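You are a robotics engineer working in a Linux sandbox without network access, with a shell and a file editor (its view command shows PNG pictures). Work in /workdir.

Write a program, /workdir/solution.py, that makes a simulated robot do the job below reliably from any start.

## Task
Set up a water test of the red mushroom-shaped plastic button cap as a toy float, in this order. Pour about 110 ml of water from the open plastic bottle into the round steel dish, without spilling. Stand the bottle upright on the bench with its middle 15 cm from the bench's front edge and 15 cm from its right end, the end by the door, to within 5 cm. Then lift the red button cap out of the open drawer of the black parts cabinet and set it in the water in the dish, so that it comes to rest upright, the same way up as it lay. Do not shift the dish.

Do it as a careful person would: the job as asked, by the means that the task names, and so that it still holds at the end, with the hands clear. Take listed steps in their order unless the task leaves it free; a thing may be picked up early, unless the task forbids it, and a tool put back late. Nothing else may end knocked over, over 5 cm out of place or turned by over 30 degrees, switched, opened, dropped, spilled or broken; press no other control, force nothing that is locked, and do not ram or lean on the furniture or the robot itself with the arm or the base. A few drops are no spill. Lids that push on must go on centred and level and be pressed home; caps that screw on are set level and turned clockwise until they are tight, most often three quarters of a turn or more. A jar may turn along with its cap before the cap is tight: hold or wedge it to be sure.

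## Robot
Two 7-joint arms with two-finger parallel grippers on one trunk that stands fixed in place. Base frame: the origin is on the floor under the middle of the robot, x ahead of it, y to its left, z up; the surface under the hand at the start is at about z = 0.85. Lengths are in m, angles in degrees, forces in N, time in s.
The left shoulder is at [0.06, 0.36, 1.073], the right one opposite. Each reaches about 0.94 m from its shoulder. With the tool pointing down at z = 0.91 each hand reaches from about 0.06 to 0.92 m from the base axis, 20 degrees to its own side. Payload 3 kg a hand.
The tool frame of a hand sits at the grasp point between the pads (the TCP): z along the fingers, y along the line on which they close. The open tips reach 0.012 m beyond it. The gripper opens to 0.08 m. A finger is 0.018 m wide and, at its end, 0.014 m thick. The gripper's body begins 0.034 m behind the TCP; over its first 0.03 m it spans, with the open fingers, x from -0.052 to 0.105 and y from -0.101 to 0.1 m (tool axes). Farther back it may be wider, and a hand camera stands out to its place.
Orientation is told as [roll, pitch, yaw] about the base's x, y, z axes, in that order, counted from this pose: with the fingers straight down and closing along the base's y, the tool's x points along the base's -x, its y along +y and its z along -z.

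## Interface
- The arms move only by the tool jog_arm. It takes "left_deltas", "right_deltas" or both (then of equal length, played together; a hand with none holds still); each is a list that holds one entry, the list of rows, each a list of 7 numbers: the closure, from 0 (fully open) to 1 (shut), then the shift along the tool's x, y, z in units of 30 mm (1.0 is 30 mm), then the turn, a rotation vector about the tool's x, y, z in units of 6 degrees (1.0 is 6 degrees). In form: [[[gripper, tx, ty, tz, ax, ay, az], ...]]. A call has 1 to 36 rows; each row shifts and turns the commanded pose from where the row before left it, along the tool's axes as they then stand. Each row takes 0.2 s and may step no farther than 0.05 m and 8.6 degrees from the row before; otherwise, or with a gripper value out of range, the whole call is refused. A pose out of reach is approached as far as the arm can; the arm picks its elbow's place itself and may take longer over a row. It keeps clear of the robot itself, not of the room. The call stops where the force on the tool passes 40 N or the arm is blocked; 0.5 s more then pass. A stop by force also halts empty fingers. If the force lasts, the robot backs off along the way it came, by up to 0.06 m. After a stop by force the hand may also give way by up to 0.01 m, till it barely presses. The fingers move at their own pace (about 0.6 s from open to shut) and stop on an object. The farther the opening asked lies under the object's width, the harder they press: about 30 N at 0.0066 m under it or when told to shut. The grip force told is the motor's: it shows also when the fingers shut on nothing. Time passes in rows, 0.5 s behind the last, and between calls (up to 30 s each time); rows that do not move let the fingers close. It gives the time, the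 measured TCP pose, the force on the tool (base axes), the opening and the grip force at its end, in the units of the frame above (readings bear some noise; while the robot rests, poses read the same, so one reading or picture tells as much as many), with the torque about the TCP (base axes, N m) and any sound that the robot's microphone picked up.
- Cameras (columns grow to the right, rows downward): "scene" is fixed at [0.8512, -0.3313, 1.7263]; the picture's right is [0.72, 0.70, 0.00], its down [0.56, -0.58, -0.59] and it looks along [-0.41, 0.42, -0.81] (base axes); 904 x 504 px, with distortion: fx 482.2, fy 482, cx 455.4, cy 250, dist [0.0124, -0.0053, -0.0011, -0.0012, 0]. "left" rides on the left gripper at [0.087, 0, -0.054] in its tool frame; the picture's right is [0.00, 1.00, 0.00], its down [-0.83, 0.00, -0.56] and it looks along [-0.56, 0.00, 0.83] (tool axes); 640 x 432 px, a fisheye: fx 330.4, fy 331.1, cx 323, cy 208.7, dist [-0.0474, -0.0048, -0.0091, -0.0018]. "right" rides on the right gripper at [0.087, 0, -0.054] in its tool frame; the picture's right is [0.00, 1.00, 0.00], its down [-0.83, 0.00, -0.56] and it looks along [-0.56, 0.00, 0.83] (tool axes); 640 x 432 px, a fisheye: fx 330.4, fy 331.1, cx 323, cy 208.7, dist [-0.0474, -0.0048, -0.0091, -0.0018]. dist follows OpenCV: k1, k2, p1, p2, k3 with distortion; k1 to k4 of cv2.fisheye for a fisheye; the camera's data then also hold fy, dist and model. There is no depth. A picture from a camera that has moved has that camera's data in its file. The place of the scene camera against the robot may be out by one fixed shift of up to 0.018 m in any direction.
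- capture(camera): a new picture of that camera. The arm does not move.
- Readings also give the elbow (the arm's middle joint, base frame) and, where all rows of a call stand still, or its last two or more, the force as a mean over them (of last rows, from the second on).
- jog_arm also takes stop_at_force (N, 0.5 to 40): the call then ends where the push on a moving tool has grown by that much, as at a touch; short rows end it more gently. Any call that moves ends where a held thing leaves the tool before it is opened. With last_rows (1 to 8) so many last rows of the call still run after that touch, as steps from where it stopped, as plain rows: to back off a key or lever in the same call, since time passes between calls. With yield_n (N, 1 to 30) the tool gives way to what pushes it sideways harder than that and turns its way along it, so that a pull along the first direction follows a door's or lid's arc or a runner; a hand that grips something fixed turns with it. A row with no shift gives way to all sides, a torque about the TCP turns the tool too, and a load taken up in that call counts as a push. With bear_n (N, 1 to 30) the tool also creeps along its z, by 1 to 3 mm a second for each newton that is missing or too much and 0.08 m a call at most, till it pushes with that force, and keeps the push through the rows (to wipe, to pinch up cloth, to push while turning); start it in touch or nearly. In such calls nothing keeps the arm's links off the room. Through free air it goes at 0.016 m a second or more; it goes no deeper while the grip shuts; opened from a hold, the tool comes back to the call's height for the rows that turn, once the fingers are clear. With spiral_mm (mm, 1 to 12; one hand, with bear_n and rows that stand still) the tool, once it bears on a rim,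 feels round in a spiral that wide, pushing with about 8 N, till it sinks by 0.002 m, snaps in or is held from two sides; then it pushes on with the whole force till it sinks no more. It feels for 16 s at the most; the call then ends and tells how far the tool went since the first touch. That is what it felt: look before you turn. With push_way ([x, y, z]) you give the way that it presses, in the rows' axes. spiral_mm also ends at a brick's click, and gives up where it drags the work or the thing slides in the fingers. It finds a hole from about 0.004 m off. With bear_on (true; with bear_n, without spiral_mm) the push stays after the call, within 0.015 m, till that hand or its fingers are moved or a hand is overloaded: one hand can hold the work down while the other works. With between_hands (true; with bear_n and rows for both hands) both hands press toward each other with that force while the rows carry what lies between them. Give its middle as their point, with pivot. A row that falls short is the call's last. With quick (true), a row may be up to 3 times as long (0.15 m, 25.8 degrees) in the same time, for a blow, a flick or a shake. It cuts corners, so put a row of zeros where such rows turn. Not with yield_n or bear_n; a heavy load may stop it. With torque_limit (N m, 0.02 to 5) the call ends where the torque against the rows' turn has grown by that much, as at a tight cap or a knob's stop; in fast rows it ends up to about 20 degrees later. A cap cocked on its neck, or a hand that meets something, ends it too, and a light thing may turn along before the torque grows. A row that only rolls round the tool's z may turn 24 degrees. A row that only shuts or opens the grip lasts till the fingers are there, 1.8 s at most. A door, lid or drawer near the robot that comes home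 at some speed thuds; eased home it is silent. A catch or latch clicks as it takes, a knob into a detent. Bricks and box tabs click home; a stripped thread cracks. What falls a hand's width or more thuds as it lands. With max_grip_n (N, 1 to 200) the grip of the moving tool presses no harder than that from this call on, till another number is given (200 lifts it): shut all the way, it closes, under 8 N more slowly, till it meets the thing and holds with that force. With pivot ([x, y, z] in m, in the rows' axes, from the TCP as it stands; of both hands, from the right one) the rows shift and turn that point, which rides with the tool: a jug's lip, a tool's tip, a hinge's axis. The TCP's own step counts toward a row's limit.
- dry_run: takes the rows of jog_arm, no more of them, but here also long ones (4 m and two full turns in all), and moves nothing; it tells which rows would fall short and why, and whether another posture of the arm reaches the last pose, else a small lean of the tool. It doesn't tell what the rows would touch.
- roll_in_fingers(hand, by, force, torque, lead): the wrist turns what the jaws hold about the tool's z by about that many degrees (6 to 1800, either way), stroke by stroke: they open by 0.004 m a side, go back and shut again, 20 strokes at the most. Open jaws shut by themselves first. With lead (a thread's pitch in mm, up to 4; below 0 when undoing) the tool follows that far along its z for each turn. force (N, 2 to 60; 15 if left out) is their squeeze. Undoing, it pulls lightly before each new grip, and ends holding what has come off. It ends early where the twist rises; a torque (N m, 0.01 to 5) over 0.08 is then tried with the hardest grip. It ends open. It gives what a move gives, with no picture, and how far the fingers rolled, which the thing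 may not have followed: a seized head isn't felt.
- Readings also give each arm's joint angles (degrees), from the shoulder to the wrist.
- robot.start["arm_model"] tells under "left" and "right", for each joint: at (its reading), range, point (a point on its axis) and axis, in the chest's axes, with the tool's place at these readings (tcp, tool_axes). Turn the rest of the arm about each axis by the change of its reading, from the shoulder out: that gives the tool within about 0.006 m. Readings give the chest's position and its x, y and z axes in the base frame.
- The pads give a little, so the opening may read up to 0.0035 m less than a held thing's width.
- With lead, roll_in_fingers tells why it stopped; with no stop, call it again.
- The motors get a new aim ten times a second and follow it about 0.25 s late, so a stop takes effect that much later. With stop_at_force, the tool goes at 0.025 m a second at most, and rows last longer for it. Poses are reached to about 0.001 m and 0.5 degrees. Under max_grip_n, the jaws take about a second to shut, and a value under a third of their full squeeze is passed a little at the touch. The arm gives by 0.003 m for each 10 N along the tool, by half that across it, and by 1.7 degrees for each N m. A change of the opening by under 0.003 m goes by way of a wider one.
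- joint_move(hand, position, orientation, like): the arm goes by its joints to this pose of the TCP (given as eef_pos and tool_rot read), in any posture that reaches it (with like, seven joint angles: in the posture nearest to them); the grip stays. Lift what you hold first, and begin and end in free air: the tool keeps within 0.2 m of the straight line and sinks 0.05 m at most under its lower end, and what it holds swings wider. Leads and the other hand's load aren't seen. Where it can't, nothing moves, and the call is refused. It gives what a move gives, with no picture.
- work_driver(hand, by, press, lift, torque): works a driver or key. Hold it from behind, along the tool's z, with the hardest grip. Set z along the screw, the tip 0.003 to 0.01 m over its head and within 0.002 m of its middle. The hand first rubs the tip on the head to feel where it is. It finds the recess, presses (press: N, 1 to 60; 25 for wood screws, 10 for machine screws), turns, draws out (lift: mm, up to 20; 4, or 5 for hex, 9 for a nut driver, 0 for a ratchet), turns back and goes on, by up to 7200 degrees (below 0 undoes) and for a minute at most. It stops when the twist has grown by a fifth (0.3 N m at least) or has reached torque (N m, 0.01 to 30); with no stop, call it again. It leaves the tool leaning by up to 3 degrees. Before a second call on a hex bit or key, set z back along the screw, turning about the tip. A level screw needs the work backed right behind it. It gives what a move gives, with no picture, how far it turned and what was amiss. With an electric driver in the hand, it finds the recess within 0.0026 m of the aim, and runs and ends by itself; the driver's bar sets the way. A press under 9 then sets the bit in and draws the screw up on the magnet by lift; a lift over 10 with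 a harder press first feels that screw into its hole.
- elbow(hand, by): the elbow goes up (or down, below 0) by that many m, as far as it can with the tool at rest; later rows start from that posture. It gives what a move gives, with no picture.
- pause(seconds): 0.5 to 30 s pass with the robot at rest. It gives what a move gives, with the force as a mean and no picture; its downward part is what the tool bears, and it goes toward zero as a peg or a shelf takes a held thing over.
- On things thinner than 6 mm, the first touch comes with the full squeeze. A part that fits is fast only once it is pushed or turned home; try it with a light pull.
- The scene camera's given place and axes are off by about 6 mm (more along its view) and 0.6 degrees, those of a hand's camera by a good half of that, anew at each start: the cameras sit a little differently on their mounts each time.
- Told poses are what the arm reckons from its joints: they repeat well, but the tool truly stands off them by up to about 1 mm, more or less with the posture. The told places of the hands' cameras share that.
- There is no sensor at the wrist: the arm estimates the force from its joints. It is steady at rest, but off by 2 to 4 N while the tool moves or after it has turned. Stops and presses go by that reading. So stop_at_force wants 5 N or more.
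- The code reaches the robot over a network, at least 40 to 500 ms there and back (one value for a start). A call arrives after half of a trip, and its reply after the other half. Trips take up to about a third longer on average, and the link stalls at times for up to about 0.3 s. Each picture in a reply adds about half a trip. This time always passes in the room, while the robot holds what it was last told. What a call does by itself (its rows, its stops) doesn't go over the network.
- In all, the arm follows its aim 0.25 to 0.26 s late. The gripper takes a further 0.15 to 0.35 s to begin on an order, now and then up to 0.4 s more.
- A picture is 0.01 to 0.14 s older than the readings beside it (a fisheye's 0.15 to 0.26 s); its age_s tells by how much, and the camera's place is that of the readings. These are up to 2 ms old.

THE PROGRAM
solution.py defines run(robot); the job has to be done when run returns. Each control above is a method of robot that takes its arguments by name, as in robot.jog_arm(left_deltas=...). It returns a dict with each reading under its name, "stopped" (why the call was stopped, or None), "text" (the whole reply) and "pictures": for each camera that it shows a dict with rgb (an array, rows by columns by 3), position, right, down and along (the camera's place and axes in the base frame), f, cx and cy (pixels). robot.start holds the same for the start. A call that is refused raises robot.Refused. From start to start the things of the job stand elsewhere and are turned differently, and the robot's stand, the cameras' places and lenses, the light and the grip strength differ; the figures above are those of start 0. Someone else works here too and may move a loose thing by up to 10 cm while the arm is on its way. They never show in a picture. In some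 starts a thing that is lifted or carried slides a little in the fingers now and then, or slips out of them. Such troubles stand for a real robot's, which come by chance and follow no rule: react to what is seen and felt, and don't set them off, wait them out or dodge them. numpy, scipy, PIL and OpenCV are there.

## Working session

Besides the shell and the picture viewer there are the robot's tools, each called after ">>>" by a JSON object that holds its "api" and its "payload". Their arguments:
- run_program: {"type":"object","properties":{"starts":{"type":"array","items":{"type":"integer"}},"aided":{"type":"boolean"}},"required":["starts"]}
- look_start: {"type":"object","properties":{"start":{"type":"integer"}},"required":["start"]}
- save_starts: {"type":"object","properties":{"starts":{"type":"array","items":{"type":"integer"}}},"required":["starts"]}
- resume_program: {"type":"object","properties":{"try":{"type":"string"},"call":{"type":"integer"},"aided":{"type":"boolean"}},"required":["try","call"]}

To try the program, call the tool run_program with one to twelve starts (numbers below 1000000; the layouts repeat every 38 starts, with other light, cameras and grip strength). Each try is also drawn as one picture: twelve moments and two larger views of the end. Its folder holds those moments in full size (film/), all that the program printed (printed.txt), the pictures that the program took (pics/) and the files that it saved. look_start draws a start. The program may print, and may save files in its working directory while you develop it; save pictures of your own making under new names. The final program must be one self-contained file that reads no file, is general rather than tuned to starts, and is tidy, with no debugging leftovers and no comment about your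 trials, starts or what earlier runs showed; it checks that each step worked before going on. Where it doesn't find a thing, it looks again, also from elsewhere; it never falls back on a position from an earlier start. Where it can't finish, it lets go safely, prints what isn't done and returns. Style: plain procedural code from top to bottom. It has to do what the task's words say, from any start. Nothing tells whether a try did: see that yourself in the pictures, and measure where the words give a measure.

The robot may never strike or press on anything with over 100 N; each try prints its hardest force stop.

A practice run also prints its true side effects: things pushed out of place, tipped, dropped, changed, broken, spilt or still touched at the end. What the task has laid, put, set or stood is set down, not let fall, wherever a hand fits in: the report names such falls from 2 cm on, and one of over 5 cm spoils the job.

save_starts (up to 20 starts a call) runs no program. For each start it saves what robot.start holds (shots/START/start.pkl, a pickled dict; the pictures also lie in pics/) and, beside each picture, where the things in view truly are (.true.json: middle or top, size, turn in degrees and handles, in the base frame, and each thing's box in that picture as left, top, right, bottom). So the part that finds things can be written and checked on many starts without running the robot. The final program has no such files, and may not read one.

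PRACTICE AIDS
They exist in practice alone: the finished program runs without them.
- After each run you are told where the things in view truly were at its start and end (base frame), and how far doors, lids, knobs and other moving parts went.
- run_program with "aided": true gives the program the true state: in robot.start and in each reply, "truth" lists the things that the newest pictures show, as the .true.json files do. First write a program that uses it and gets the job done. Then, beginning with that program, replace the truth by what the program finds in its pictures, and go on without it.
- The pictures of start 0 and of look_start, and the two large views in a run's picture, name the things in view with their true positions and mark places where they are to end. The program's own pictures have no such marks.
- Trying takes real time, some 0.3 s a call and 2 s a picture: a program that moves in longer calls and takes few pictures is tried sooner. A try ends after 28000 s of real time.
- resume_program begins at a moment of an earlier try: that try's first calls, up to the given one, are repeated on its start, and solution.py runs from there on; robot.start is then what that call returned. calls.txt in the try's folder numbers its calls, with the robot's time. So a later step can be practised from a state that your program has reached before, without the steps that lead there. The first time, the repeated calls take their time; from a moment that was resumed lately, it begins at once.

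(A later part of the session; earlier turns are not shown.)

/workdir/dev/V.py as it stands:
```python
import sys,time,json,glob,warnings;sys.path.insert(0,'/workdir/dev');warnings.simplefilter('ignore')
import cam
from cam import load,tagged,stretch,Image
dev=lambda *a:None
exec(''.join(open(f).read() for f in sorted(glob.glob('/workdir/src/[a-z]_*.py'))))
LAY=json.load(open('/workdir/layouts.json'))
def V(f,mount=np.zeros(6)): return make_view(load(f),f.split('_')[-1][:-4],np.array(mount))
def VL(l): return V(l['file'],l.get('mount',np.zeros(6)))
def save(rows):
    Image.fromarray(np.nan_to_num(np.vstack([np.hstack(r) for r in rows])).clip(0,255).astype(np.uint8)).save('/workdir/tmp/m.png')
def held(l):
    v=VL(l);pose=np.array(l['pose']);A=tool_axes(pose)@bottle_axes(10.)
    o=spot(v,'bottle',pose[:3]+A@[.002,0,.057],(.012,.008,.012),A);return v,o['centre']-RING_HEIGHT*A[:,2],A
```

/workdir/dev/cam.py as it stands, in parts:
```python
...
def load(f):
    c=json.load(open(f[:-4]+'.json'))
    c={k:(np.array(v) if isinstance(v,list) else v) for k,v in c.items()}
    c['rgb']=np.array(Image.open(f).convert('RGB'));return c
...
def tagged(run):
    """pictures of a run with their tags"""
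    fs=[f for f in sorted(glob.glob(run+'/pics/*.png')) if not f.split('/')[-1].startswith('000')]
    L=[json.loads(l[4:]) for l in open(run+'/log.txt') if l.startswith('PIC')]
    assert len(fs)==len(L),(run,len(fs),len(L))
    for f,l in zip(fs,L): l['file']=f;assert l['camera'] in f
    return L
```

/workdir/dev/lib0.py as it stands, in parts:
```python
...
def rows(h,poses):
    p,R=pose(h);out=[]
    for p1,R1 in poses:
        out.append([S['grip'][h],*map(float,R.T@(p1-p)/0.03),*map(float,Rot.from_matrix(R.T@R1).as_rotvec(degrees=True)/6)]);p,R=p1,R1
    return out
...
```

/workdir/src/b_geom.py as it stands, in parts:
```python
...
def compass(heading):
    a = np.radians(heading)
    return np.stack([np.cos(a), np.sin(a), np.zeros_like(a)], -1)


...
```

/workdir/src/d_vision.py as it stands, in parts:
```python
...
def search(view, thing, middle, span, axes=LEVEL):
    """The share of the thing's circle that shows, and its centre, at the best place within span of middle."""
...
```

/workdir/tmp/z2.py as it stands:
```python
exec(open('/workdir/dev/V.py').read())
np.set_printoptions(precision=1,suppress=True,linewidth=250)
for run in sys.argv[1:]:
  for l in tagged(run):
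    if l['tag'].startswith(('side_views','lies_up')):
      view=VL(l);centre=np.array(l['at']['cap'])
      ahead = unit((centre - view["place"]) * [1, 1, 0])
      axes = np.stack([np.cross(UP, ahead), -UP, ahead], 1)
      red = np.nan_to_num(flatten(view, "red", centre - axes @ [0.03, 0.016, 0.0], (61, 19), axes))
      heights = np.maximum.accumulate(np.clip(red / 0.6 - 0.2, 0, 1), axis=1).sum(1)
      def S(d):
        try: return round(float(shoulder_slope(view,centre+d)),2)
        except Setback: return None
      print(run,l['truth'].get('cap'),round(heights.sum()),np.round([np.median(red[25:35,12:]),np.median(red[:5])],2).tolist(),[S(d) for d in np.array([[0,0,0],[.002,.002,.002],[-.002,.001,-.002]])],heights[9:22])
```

```bash
cd /workdir && ./lg runs/022_start67 | tail -75 | cut -c1-170; python3 tmp/z2.py runs/022_start67; grep -o '"truth": {[^}]*}' runs/022_start67/log.txt | tail -1
```

```text
 jog r 411.9 3 [0.58 -0.2 1.18 -0.2 89.8 ] err [0. 0. -0.1 -0.1 0. ] q [21 -4 -4 107 0 77 -163] F [8.3,3.7,-2.4] o 0.0465 0.1 
 plan right 1.0 0 [0.559 -0.051 1.036 -0. 45. ]
 jog r 415.0 10 [0.557 -0.052 1.036 0.119 45.299] err [-1.7 -0.5 0.2 0.1 0.3] q [20 0 12 133 -73 23 -85] F [6.5,2.9,0.7] o 0.0465 0.1 
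PIC1 r look<find {b: [5,4,0],d: [0,0,0],c: [0,0,-1,180]}
 spot cap 1.0 ((0.98),([0.6395,-0.0506,0.8484]))
 spot cap 1.0 ((0.98),([0.6393,-0.0506,0.8495]))
 look cap [0.6351 -0.0479 0.861 ] off 0.002 mount [0. -0. -0.1 -0. -0. 0. ]
 plan right 1.0 0 [0.694 -0.118 0.93 -50. 130. ]
 jog r 423.1 32 [0.694 -0.118 0.93 -49.992 129.8 ] err [0.4 -0.1 -0.2 0. -0.2] q [-2 45 20 77 22 79 -124] F [8.9,4.8,-1.6] o 0.0465 0.1 
PIC2 r lies_upright<take_from_bench {b: [5,4,0],d: [0,0,0],c: [0,3,-1,180]}
SLOPE 0.21488442356375018
 plan right 1.0 0 [0.635 -0.048 0.876 -50. 90. ]
 jog r 427.7 14 [0.635 -0.048 0.94 -49.9 90.5 ] err [0.1 0.1 0. 0.1 0.5] q [19 27 11 102 -6 52 -98] F [7.7,2.9,-1.9] o 0.0465 0.2 
PIC3 r look<take_from_bench {b: [5,4,0],d: [0,0,0],c: [0,3,-1,180]}
 spot cap 1.0 ((0.82),([0.6409,-0.0514,0.867 ]))
 spot cap 1.0 ((0.82),([0.6405,-0.051 ,0.8661]))
 look cap [0.6369 -0.0508 0.8602] off 0.003 mount [2.3 -0.8 0.5 0.2 0.1 0. ]
 jog r 429.8 5 [0.637 -0.052 0.901 -50. 89.8 ] err [0.2 -0.7 -0.3 -0. -0.2] q [19 30 10 103 -7 48 -98] F [7.4,4.5,-1.1] o 0.0465 0.1 
 jog r 431.6 4 [0.637 -0.051 0.876 -50. 89.8 ] err [0.2 0.1 0.1 -0. -0.2] q [19 32 10 103 -8 45 -97] F [-2.7,-1.9,1.4] o 0.0465 0.1 
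 jog r 433.9 8 [0.637 -0.051 0.876 -50. 89.8 ] err [-0.1 -0.3 0.1 0. 0. ] q [19 32 10 103 -8 45 -97] F [-3.1,-1.0,-0.1] o 0.0213 23.2 
 jog r 435.7 6 [0.637 -0.051 0.92 -50.001 90.1 ] err [-0.3 0.2 0.5 -0. 0.1] q [18 28 11 103 -6 49 -98] F [-0.2,-1.6,-0.5] o 0.0213 23.3 
 plan right 0.82 0 [0.45 0.06 1.1 -270. 0. ]
 jog r 441.7 26 [0.575 -0.014 0.979 -123.4 59.9 ] err [0.3 -0.3 -1. -0.1 -0.2] q [38 36 -2 77 -9 95 -18] F [-3.4,-3.2,-0.2] o 0.0213 23.3 
 jog r 447.6 26 [0.512 0.023 1.041 -196.487 30.1 ] err [0.3 -0.2 0.4 0.2 0.1] q [28 37 -2 76 41 113 42] F [-7.1,-6.0,-0.5] o 0.0213 23.0 
 jog r 453.5 26 [0.45 0.06 1.1 -270.1 0. ] err [-0.1 -0.1 -0.2 -0.1 0. ] q [32 -2 1 138 115 68 39] F [-7.9,-4.1,-0.1] o 0.0213 22.8 
 jog r 457.1 1 [0.45 0.06 1.1 -270.1 0. ] err [0. 0. 0. 0. 0.] q [30 -2 2 138 115 68 -51] F [-5.4,-2.0,-2.3] o 0.0213 23.7 
 jog l 458.4 3 [0.298 0.699 1.198 209.999 90.2 ] err [-0.1 0. 0.1 0. 0. ] q [-19 -31 -28 126 -14 82 -12] F [0.6,0.3,-0.7] o 0.0601 0.1 
 plan left 0.67 0 [0.45 0.081 1.1 270. 0. ]
 jog l 463.6 22 [0.449 0.13 1.096 269.901 0.348] err [-1. 0.2 -3.7 -0.1 0.3] q [2 -12 2 150 93 88 41] F [-3.2,-3.9,-1.5] o 0.0601 0.0 
 jog l 466.4 7 [0.451 0.082 1.1 269.9 -0.068] err [0.9 0.5 -0.3 -0.1 -0.1] q [5 -10 6 149 100 83 41] F [1.7,1.5,1.1] o 0.0601 0.0 
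PIC4 l turn_cap_over<float_cap {b: [5,4,0],d: [0,0,0],c: [186,-128,-242,90]}
 jog l 469.0 8 [0.451 0.082 1.1 269.9 -0.029] err [-0.1 0.2 -0.2 -0. 0. ] q [5 -10 6 149 100 83 41] F [1.0,0.2,0.8] o 0.0367 22.5 
 jog r 473.2 1 [0.45 0.06 1.1 -270.1 0. ] err [0. 0. 0. 0. 0.] q [30 -2 2 138 115 68 -52] F [-7.1,0.0,-0.1] o 0.0797 0.2 
 jog r 476.9 1 [0.45 -0.02 1.1 -270.1 0. ] err [0. 0. 0. 0. 0.] q [25 -8 -3 146 106 75 -50] F [-6.2,1.7,-1.8] o 0.0797 0.1 
 jog r 480.6 1 [0.45 -0.019 1.099 -270.1 0. ] err [0. 0. 0. 0. 0.] q [25 -8 -3 146 106 75 40] F [-8.7,-5.0,-0.9] o 0.0797 0.0 
 jog r 485.8 23 [0.58 -0.2 1.18 -219.8 90. ] err [-0.2 -0.2 0.3 0.2 0. ] q [20 -4 -2 107 0 76 57] F [-6.0,-2.9,1.4] o 0.0797 0.1 
 jog r 487.6 1 [0.58 -0.2 1.18 -180.099 90.2 ] err [0. 0.2 0.2 -0.1 0.2] q [20 -4 -3 107 0 77 17] F [-5.2,-2.3,1.5] o 0.0797 0.1 
 jog r 492.5 21 [0.301 -0.701 1.202 -209.7 89.9 ] err [0.8 -1.1 2.1 0.3 -0.1] q [-10 -33 -35 125 -18 84 -8] F [-3.6,-3.2,1.7] o 0.0797 0.1 
PIC5 l turn_cap_over<float_cap {b: [5,4,0],d: [0,0,0],c: [186,-127,-242,90]}
 jog l 498.0 23 [0.579 0.2 1.18 220.3 90. ] err [-1.3 0.2 0.1 0.3 0. ] q [4 -4 12 107 1 77 57] F [2.7,3.2,0.9] o 0.0367 22.7 
 jog l 501.2 1 [0.58 0.2 1.18 120.2 90.1 ] err [-0.1 -0.2 -0.3 0.2 0.1] q [7 -4 10 106 1 77 -43] F [4.6,3.5,2.3] o 0.0367 21.8 
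 plan left 1.0 0 [0.484 -0.017 1.061 120. 56. ]
 jog l 504.2 10 [0.483 -0.016 1.061 119.744 55.9 ] err [-1. 0.5 -0.3 -0.3 -0.1] q [28 28 22 82 -16 106 -9] F [3.8,1.3,3.5] o 0.0365 21.8 
PIC6 l look<find {b: [5,4,0],d: [0,0,0],c: [155,-37,-199,34]}
 spot dish 0.93 ((0.97),([0.4673,0.0238,0.8846]))
 spot dish 0.93 ((0.97),([0.4673,0.0238,0.8846]))
 look dish [0.4673 0.0238 0.8847] off 0.0066 mount [0. 0. -0.3 -0. -0. -0. ]
 plan left 1.0 0 [0.426 0.024 1.061 0. 56. ]
 jog l 510.8 24 [0.426 0.024 1.062 0.132 55.9 ] err [0.5 0.4 0.7 0.1 -0.1] q [27 -17 19 145 -37 32 -105] F [5.0,2.6,3.4] o 0.0365 21.5 
PIC7 l look<find {b: [5,4,0],d: [4,5,0],c: [208,-75,-200,34]}
 spot dish 0.87 ((0.93),([0.4673,0.0141,0.8839]))
 spot dish 0.88 ((0.93),([0.4673,0.0141,0.8839]))
 look dish [0.4645 0.0189 0.8847] off 0.0098 mount [-3.4 2. -0.8 -0.2 -0.3 0. ]
 plan left 1.0 0 [0.528 0.13 1.052 240. 30. ]
 jog l 517.4 24 [0.478 0.077 1.057 119.706 42.699] err [0.3 -0.2 -0.4 -0.4 -0.3] q [22 24 22 90 -21 114 -14] F [4.1,0.8,2.0] o 0.0365 21.6 
 jog l 522.8 24 [0.527 0.13 1.052 240.2 30. ] err [-1.1 0.4 0.2 0.2 0. ] q [4 10 4 117 53 87 48] F [2.6,1.3,2.5] o 0.0365 21.8 
PIC8 l look<find {b: [5,4,0],d: [2,0,0],c: [112,-177,-192,60]}
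 spot dish 0.94 ((0.99),([0.464 ,0.0181,0.8833]))
 spot dish 0.94 ((0.99),([0.464 ,0.0181,0.8833]))
 look dish [0.4645 0.0189 0.8848] off 0.0003 mount [-3.4 1.9 -1.3 -0.2 -0.3 -0. ]
 plan left 1.0 0 [0.464 0.019 1.1 230. 90. ]
 jog l 530.5 24 [0.516 0.08 0.92 229.899 89.8 ] err [-0.4 -0.1 -0.2 -0.1 -0.2] q [24 10 7 130 -2 40 83] F [1.3,4.1,0.8] o 0.0365 21.9 
PIC9 l look<carry_cap {b: [5,4,0],d: [2,0,0],c: [122,-131,-57,2]}
 spot dish 0.57 ((0.46),([0.4627,0.0182,0.8858]))
 spot dish 0.54 ((0.46),([0.4627,0.0182,0.8858]))
 look dish [0.4644 0.0188 0.8846] off 0.0021 mount [-4.5 2.5 -0.4 -0.1 -0.1 -0.1]
 jog l 533.5 8 [0.465 0.019 0.916 229.9 90.1 ] err [0.6 -0.2 0.4 -0.1 0.1] q [30 10 10 131 -3 39 92] F [2.9,3.1,-0.2] o 0.0365 22.0 
 jog l 535.8 5 [0.465 0.019 0.88 230.5 90. ] err [0.2 0.5 -0.4 0.5 0. ] q [30 14 10 132 -4 34 94] F [-1.2,0.6,1.4] o 0.0365 21.8 
 jog l 538.0 5 [0.464 0.019 0.881 230.399 89.8 ] err [-0.1 -0.3 0.9 -0.1 -0.2] q [30 14 10 132 -4 35 93] F [-1.6,2.2,0.5] o 0.0416 0.0 
 jog l 542.4 19 [0.464 0.019 0.96 229.9 90. ] err [-0.1 -0.2 -0.6 -0.1 0. ] q [29 5 11 130 -1 45 91] F [-0.5,0.4,2.9] o 0.0416 0.0 
PIC10 l look<lower_cap {b: [5,4,0],d: [1,0,0],c: [0,0,9]}
 spot cap 1.0 ((0.9),([0.4665,0.02 ,0.8656]))
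 spot cap 1.0 ((0.9),([0.466 ,0.0194,0.867 ]))
 look cap [0.4682 0.0222 0.861 ] off 0.0055 mount [-4.5 2.5 -0.4 -0.1 -0.1 -0.1]
 jog l 548.4 6 [0.464 0.019 1.1 229.9 90. ] err [-0.2 0.6 0.4 0. 0. ] q [29 -5 11 120 1 65 89] F [-0.3,1.2,0.6] o 0.0416 0.1 
"truth": {"bottle": [0.425, -0.224, 0.929, 0], "dish": [0.463, 0.019, 0.867, 0], "cap": [0.464, 0.019, 0.868, 0]}Traceback (most recent call last):
  File "/workdir/tmp/z2.py", line 4, in <module>
    for l in tagged(run):
             ~~~~~~^^^^^
  File "/workdir/dev/cam.py", line 46, in tagged
    assert len(fs)==len(L),(run,len(fs),len(L))
           ^^^^^^^^^^^^^^^
AssertionError: ('runs/022_start67', 12, 10)
```

View /workdir/runs/022_start67/film.png

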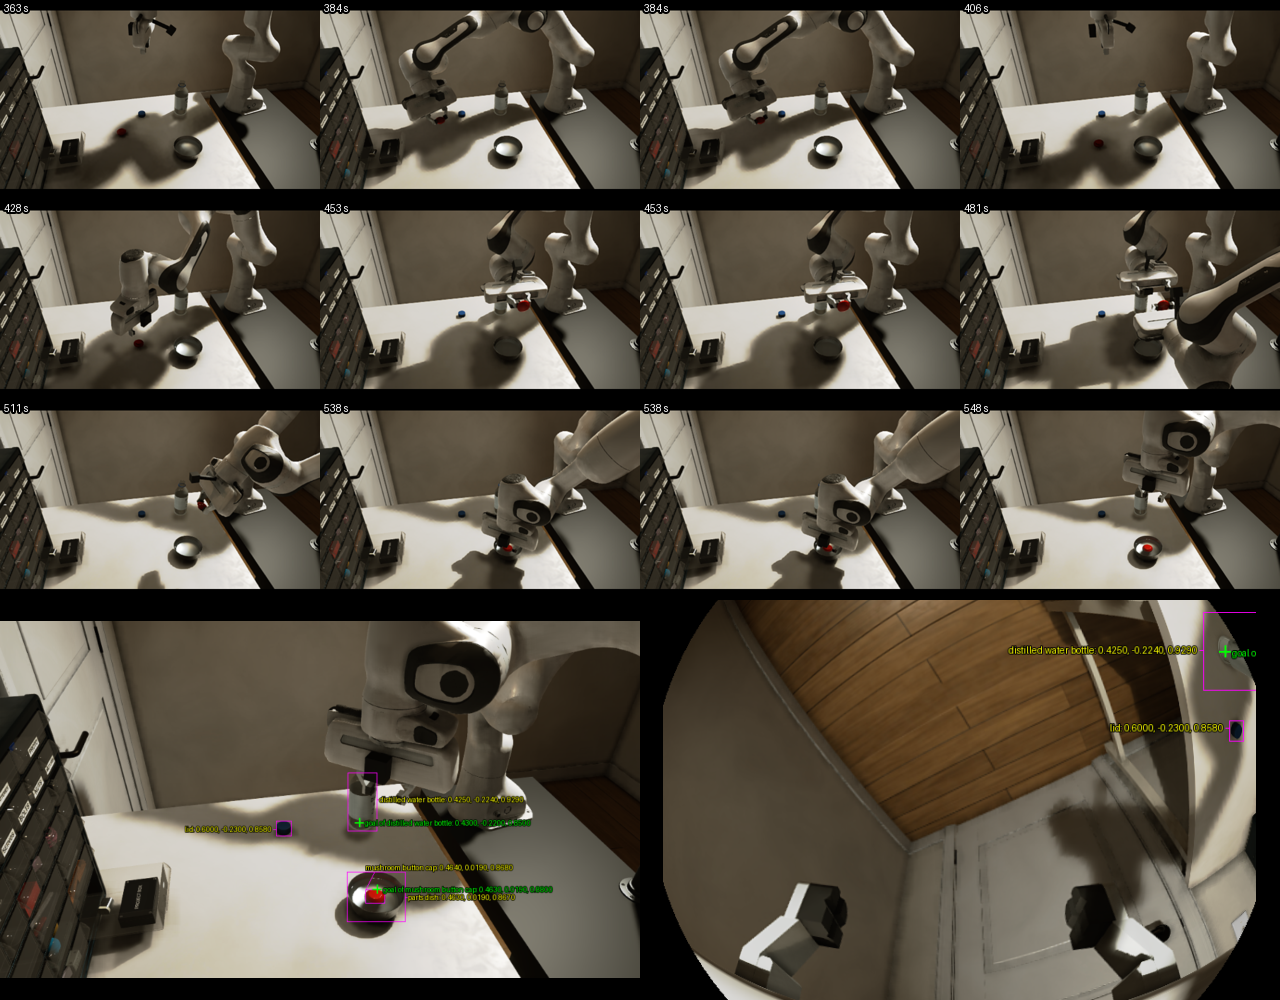

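```bash
cd /workdir && ./lg runs/017_start64 | sed -n '/take_bottle/,$p' | cut -c1-190 | grep -v spot | head -64
```

```text
PIC9 r look<take_bottle {b: [0,0,0],d: [-2,0,0],c: [1,4,0]}
 look bottle [0.731 0.0067 0.9893] off 0.0029 mount [-1.1 -0.2 4.1 0.7 0.2 0. ]
 jog r 68.6 11 [0.693 0.051 0.931 -49.985 10.098] err [-0.4 -0.2 0.3 0. 0.1] q [48 61 0 62 -77 92 -56] F [0.7,3.4,-2.4] o 0.08 0.0 
PIC10 r look<take_bottle {b: [-1,1,-2],d: [-2,0,-1],c: [1,4,0]}
 look bottle [0.7305 0.007 0.9906] off 0.0027 mount [0.1 1.3 5. 1. -0. 0.1]
 jog r 72.4 8 [0.728 0.009 0.931 -49.986 10.099] err [-0.1 -0.3 0.8 0. 0.1] q [45 59 -1 65 -78 87 -56] F [-1.1,-1.4,-1.6] o 0.08 0.1 
 jog r 74.9 8 [0.728 0.009 0.931 -49.915 9.598] err [-0.2 0.4 -0.6 0.1 -0.5] q [45 60 -2 65 -79 87 -56] F [-0.6,-1.3,-1.4] o 0.0559 28.9 
 jog r 78.1 9 [0.729 0.008 1.001 -49.708 10.2 ] err [0.3 -1. 0.3 0.3 0.2] q [45 52 -2 68 -78 87 -60] F [-1.2,1.0,-4.9] o 0.0536 28.9 
 jog r 79.4 2 [0.729 0.008 1.001 -49.708 10.2 ] err [-0.1 0. 0. 0. 0.2] q [45 52 -2 68 -78 87 -60] F [-1.6,0.4,-3.8] o 0.0536 28.9 
PIC11 r see_held_bottle<measure_water {b: [1,2,-32,3],d: [-2,0,-1],c: [1,4,0]}
 ring [-1. 2.2 21.5] 0.3 10.3
WATER 219.0 0.47 0.37
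 plan right 1.0 0 [0.501 -0.012 1.039 -50. 10.347]
 jog r 89.0 10 [0.579 0.054 1.039 -50.108 10.1 ] err [0.8 1.1 -0.5 -0.1 -0.2] q [53 37 5 87 -74 100 -52] F [0.9,-1.3,-2.7] o 0.0536 28.9 
 jog r 90.8 17 [0.577 0.056 1.037 -50.103 14.6 ] err [13.2 -13.1 17.6 -0.1 -35.7] q [52 36 6 87 -71 97 -53] F [-1.7,-0.9,0.4] o 0.0 20.4 @ 5 (right hand): the held thing left the tool
SETBACK the bottle slipped out of the fingers
 jog r 93.2 5 [0.577 0.056 1.037 -50. 14.6 ] err [0. 0.1 -0.2 0.1 0. ] q [52 36 6 87 -71 97 -53] F [-0.9,-1.3,0.0] o 0.0796 0.0 
 jog r 95.9 9 [0.577 0.056 1.1 -50. 14.6 ] err [-0.3 -0.2 0.2 0.1 0. ] q [52 32 6 86 -72 99 -58] F [-0.6,-1.0,-1.9] o 0.0796 0.0 
 jog r 97.3 3 [0.577 0.056 1.1 -50. 14.6 ] err [0. 0. -0.3 0. 0. ] q [52 32 6 86 -72 99 -58] F [0.0,-1.8,-1.6] o 0.0796 0.0 
 jog r 101.7 18 [0.58 -0.2 1.18 -50.299 89.8 ] err [-0.2 0.1 0.5 -0.3 -0.2] q [22 -4 -5 107 0 77 -112] F [0.1,-2.3,-0.4] o 0.0796 0.0 
 jog r 104.6 1 [0.58 -0.2 1.18 -130. 90.2 ] err [0.2 0.3 -0. 0. 0.2] q [20 -4 -3 107 0 77 -33] F [-0.3,-4.4,1.2] o 0.0796 0.0 
 plan right 1.0 0 [0.551 0.102 1.093 -60. 50. ]
 jog r 109.1 17 [0.551 0.102 1.092 -60.294 49.7 ] err [-0.2 -0.1 -1.1 -0.3 -0.3] q [46 34 12 71 -42 96 -60] F [-0.3,-2.8,-0.5] o 0.0796 0.0 
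PIC12 r look<find {b: [2,21,0],d: [-2,0,-1],c: [1,4,0]}
 look bottle [0.5732 0.0348 0.991 ] off 0.0223 mount [0.1 1.3 5. 1. -0. 0.1]
 plan right 0.88 0 [0.572 0.037 0.931 -60. 10. ]
 jog r 113.0 9 [0.544 0.084 1.1 -59.815 10.299] err [-0.1 -0.6 0.1 0.2 0.3] q [60 42 2 71 -68 114 -59] F [-0.6,-0.9,-1.0] o 0.0796 0.1 
PIC13 r look<take_bottle {b: [-2,0,0],d: [-2,0,-1],c: [1,4,0]}
 look bottle [0.5732 0.0351 0.99 ] off 0.0017 mount [0.5 1.1 5.9 1. -0.1 -0. ]
 jog r 117.0 11 [0.544 0.084 0.931 -59.783 10.098] err [-0.3 -0.9 0.3 0.2 0.1] q [58 56 4 70 -66 109 -47] F [-2.4,-2.3,1.6] o 0.0796 0.1 
PIC14 r look<take_bottle {b: [-2,0,-1],d: [-2,0,-1],c: [1,4,0]}
 look bottle [0.5731 0.0352 0.9903] off 0.0006 mount [0.9 1.1 6. 1. -0.2 -0. ]
 jog r 121.0 8 [0.572 0.038 0.93 -59.896 9.6 ] err [0.2 -0. -0.5 0.1 -0.4] q [54 51 3 79 -67 104 -45] F [-1.6,1.9,-0.8] o 0.0796 0.0 
 jog r 123.8 8 [0.572 0.038 0.93 -59.893 9.6 ] err [-0.2 0.5 0.2 0. -0. ] q [54 51 3 79 -67 104 -45] F [0.8,1.7,-0.8] o 0.057 29.4 
 jog r 126.5 9 [0.572 0.038 1.001 -60.109 10.199] err [0.2 -0. 0.2 -0.1 0.2] q [54 44 3 81 -67 106 -49] F [1.7,-0.3,-6.3] o 0.057 28.9 
 jog r 127.7 2 [0.572 0.038 1. -60.109 10.199] err [0. 0. -0.2 0. 0.2] q [54 44 3 81 -67 106 -49] F [0.6,-0.4,-5.7] o 0.057 29.0 
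PIC15 r see_held_bottle<measure_water {b: [-1,1,-71,1],d: [-2,0,-1],c: [1,4,0]}
 ring [1.4 -1.4 60.4] 0.4 10.4
WATER 199.5 0.44 0.22
 jog r 134.5 2 [0.572 0.038 1.01 -60.209 10.199] err [0. -0.2 -0.2 -0.1 -0.2] q [54 43 3 81 -68 106 -50] F [0.7,-0.4,-4.7] o 0.0573 28.6 
PIC16 r see_held_bottle<measure_water {b: [-1,1,-81,1],d: [-2,0,-1],c: [1,4,0]}
 ring [1.4 -1.3 60.2] 0.2 10.6
WATER 199.5 0.44 0.22
 plan right 1.0 0 [0.506 -0.005 1.001 -60. 10.565]
 jog r 144.0 11 [0.42 -0.055 1.002 -59.969 10.595] err [-0. -0.1 0.8 0. 0. ] q [56 19 8 119 -59 105 -34] F [3.3,-0.7,-4.2] o 0.057 28.4 
 jog r 148.0 16 [0.397 -0.015 0.992 -59.836 50.4 ] err [0.5 -0. 0.2 0.2 -0.2] q [48 5 10 126 -37 74 -44] F [0.6,-2.2,-3.5] o 0.057 29.5 
PIC17 r look<bring_to_dish {b: [175,52,-60,41],d: [-2,0,-1],c: [1,4,0]}
 look dish [0.5186 -0.0286 0.8838] off 0.0015 mount [0.7 -0. 6.8 0.7 -0.1 0.1]
 jog r 153.2 16 [0.507 -0.006 1. -60.414 10.799] err [0.1 -0.4 -0.7 -0.4 0.2] q [55 32 4 100 -63 104 -41] F [0.7,0.6,-3.7] o 0.0573 29.4 
 jog r 154.5 2 [0.506 -0.005 1.002 -59.875 10.397] err [-0.8 0.1 0.9 0.1 -0.2] q [55 32 4 101 -64 105 -42] F [1.0,0.5,-4.3] o 0.0573 29.1 
 jog r 159.3 20 [0.478 0.046 0.962 -59.692 68.8 ] err [0.6 -0.1 -0.5 0.3 0.2] q [37 17 13 112 -27 61 -55] F [3.2,-1.9,-1.7] o 0.0573 28.6 
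PIC18 r see_held_bottle<tip_bottle {b: [95,-10,-28,59],d: [-1,0,-1],c: [1,4,0]}
 ring [2.9 -1. 59.6] -0.0 10.5
 under ((0.37113833),([0.5176,-0.0286,0.8838]))
 jog r 163.6 14 [0.475 0.05 0.934 -60.019 86.3 ] err [0.2 0.2 -0. -0. -0.3] q [30 17 16 118 -11 47 -67] F [0.4,-3.0,-2.8] o 0.0573 28.7 
 jog r 170.4 30 [0.474 0.05 0.928 -60.233 96.3 ] err [-0.5 -0. 0.7 -0.2 0.1] q [24 17 20 121 1 42 -77] F [1.9,-3.3,-1.1] o 0.057 28.9 
 jog r 178.4 36 [0.474 0.05 0.928 -60.233 96.3 ] err [-0.5 -0. 0.3 -0.2 0.1] q [24 17 20 121 1 42 -77] F [2.1,-3.6,-0.3] o 0.057 28.4 
TILT 85.65104166666667 85.73503815785762
 jog r 184.1 24 [0.507 -0.003 1.001 -59.766 10.794] err [1.2 0.5 -0.2 0.2 0.2] q [54 32 5 100 -64 105 -42] F [-0.4,0.1,-3.0] o 0.0568 28.4 
 jog r 185.3 2 [0.507 -0.004 1.002 -59.721 10.397] err [0. -0.3 0.6 0. -0.2] q [54 32 5 100 -64 105 -41] F [1.5,0.7,-3.9] o 0.0568 28.6 
PIC19 r see_held_bottle<measure_water {b: [64,43,-71,1],d: [-1,0,-1],c: [1,4,0]}
 ring [2.6 -0.8 59.7] -0.0 10.6
WATER 129.65 0.82 0.43
 jog r 191.4 2 [0.506 -0.005 1.001 -59.774 10.296] err [0.1 -0.4 -0.2 0.2 -0.3] q [54 32 5 101 -64 105 -41] F [1.7,-1.1,-3.0] o 0.0568 28.0 
```

```bash
cd /workdir && for r in runs/01[1-7]_*; do echo "$(basename $r): $(grep -h '^WATER' $r/log.txt | cut -c7- | tr '\n' '|') under $(grep -h ' under' $r/log.txt | sed 's/.*float32(\(....\).*/\1/' | tr '\n' ' ')"; done
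```

```text
011_start14:  under 
012_start14:  under 
013_start40: 201.0 0.82 0.25|123.5 0.86 0.4|89.0 0.78 0.45| under 0.64 0.63 
013_start42: 201.0 0.67 0.27|114.5 0.61 0.26|113.0 0.45 0.2|98.0 0.62 0.32|87.5 0.54 0.24| under 0.43 0.50 0.52 0.58 
013_start68: 199.5 0.66 0.23|135.5 0.64 0.31|84.5 0.68 0.38| under 0.54 0.55 
013_start72: 201.0 0.73 0.24|120.5 0.87 0.39|122.0 0.74 0.37|83.0 0.75 0.45| under 0.68 0.70 0.57 
014_start14:  under 
015_start38: 199.5 0.74 0.31|114.5 0.54 0.25|80.0 0.36 0.23|80.0 0.34 0.21|81.5 0.34 0.23| under 0.72 0.74 
015_start45: 199.5 0.44 0.24|199.5 0.43 0.24|129.5 0.87 0.4|89.0 0.87 0.44| under 0.54 0.60 
015_start46: 198.0 0.75 0.25|119.0 0.85 0.41|86.0 0.81 0.41| under 0.60 0.61 
015_start48: 201.0 0.84 0.23|137.0 0.87 0.4|90.5 0.86 0.4| under 0.57 0.49 
015_start50: 202.5 0.55 0.27|168.5 0.64 0.33|74.0 0.53 0.41| under 0.84 0.71 
015_start51: 199.5 0.63 0.24|131.0 0.7 0.31|87.5 0.7 0.38| under 0.51 0.48 
015_start53: 201.0 0.7 0.23|129.5 0.79 0.4|128.0 0.67 0.33|92.0 0.5 0.33| under 0.66 0.67 0.51 
015_start55: 198.0 0.61 0.25|126.5 0.47 0.27|81.5 0.72 0.41| under 0.63 0.68 
016_start45: 199.5 0.44 0.24|198.0 0.43 0.25|123.5 0.9 0.45|86.0 0.88 0.45| under 0.56 0.61 
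016_start50: 201.0 0.79 0.38|119.0 0.69 0.4|92.0 0.61 0.41| under 0.67 0.62 
016_start53: 201.0 0.7 0.23|171.5 0.55 0.26|168.5 0.9 0.36|115.25 0.73 0.41|92.0 0.73 0.44| under 0.77 0.58 0.59 
016_start56: 204.0 0.77 0.4|201.0 0.84 0.26|146.6 0.5 0.28|113.78 0.56 0.35|113.0 0.57 0.32|93.5 0.57 0.31| under 0.75 0.58 0.59 0.58 
016_start57: 198.0 0.63 0.29|128.0 0.73 0.36|87.5 0.65 0.32| under 0.73 0.72 
016_start58: 199.5 0.53 0.19|117.5 0.71 0.33|89.0 0.68 0.34| under 0.42 0.40 
016_start59: 199.5 0.84 0.26|128.0 0.59 0.22|87.5 0.47 0.22| under 0.51 0.45 
016_start60: 201.0 0.9 0.35|126.5 0.74 0.37|122.0 0.47 0.3|86.0 0.61 0.37| under 0.62 0.71 0.62 
017_start106: 198.0 0.74 0.22|131.0 0.57 0.36|84.5 0.64 0.34| under 0.54 0.54 
017_start41: 199.5 0.68 0.31|128.0 0.8 0.43|87.5 0.86 0.41| under 0.64 0.63 
017_start43: 201.0 0.72 0.3|131.0 0.75 0.37|92.0 0.59 0.35| under 0.68 0.73 
017_start47: 199.5 0.55 0.21|138.5 0.54 0.27|81.5 0.67 0.41| under 0.59 0.42 
017_start52: 199.5 0.83 0.24|116.0 0.78 0.38|87.5 0.72 0.47| under 0.59 0.62 
017_start63: 199.5 0.54 0.19|129.5 0.65 0.27|87.5 0.6 0.32| under 0.61 0.54 
017_start64: 219.0 0.47 0.37|199.5 0.44 0.22|199.5 0.44 0.22|129.65 0.82 0.43|108.5 0.83 0.43| under 0.37 0.31 
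017_start67: 199.5 0.53 0.29|119.0 0.89 0.41|102.5 0.81 0.39|84.5 0.84 0.38| under 0.57 0.69 0.57 
```

```bash
cd /workdir && cat > tmp/z3.py <<'E'
exec(open('/workdir/dev/V.py').read())
rng=np.random.default_rng(0);N=[];rows=[]
for run in sorted(glob.glob('runs/01[567]_*')):
  for l in tagged(run):
    if 'tip_bottle' in l['tag']:
      v=VL(l);c=np.array(l['at']['dish'])
      s=search(v,'dish',c,(.01,.01,0))[0]
      n=[search(v,'dish',c+compass(rng.uniform(0,360))*rng.uniform(.03,.1),(.01,.01,0))[0] for i in range(6)]
      N+=n
      if s<.43: rows.append(load(l['file'])['rgb']);print(run,s)
print(np.percentile(N,[50,90,99,100]))
save([rows[:2],rows[-2:]])
E
python3 tmp/z3.py
```

```text
runs/016_start58 0.42633045
runs/016_start58 0.40261364
runs/017_start47 0.42806846
runs/017_start64 0.3725961
runs/017_start64 0.3114917
[0.0764 0.233  0.4371 0.5618]
```

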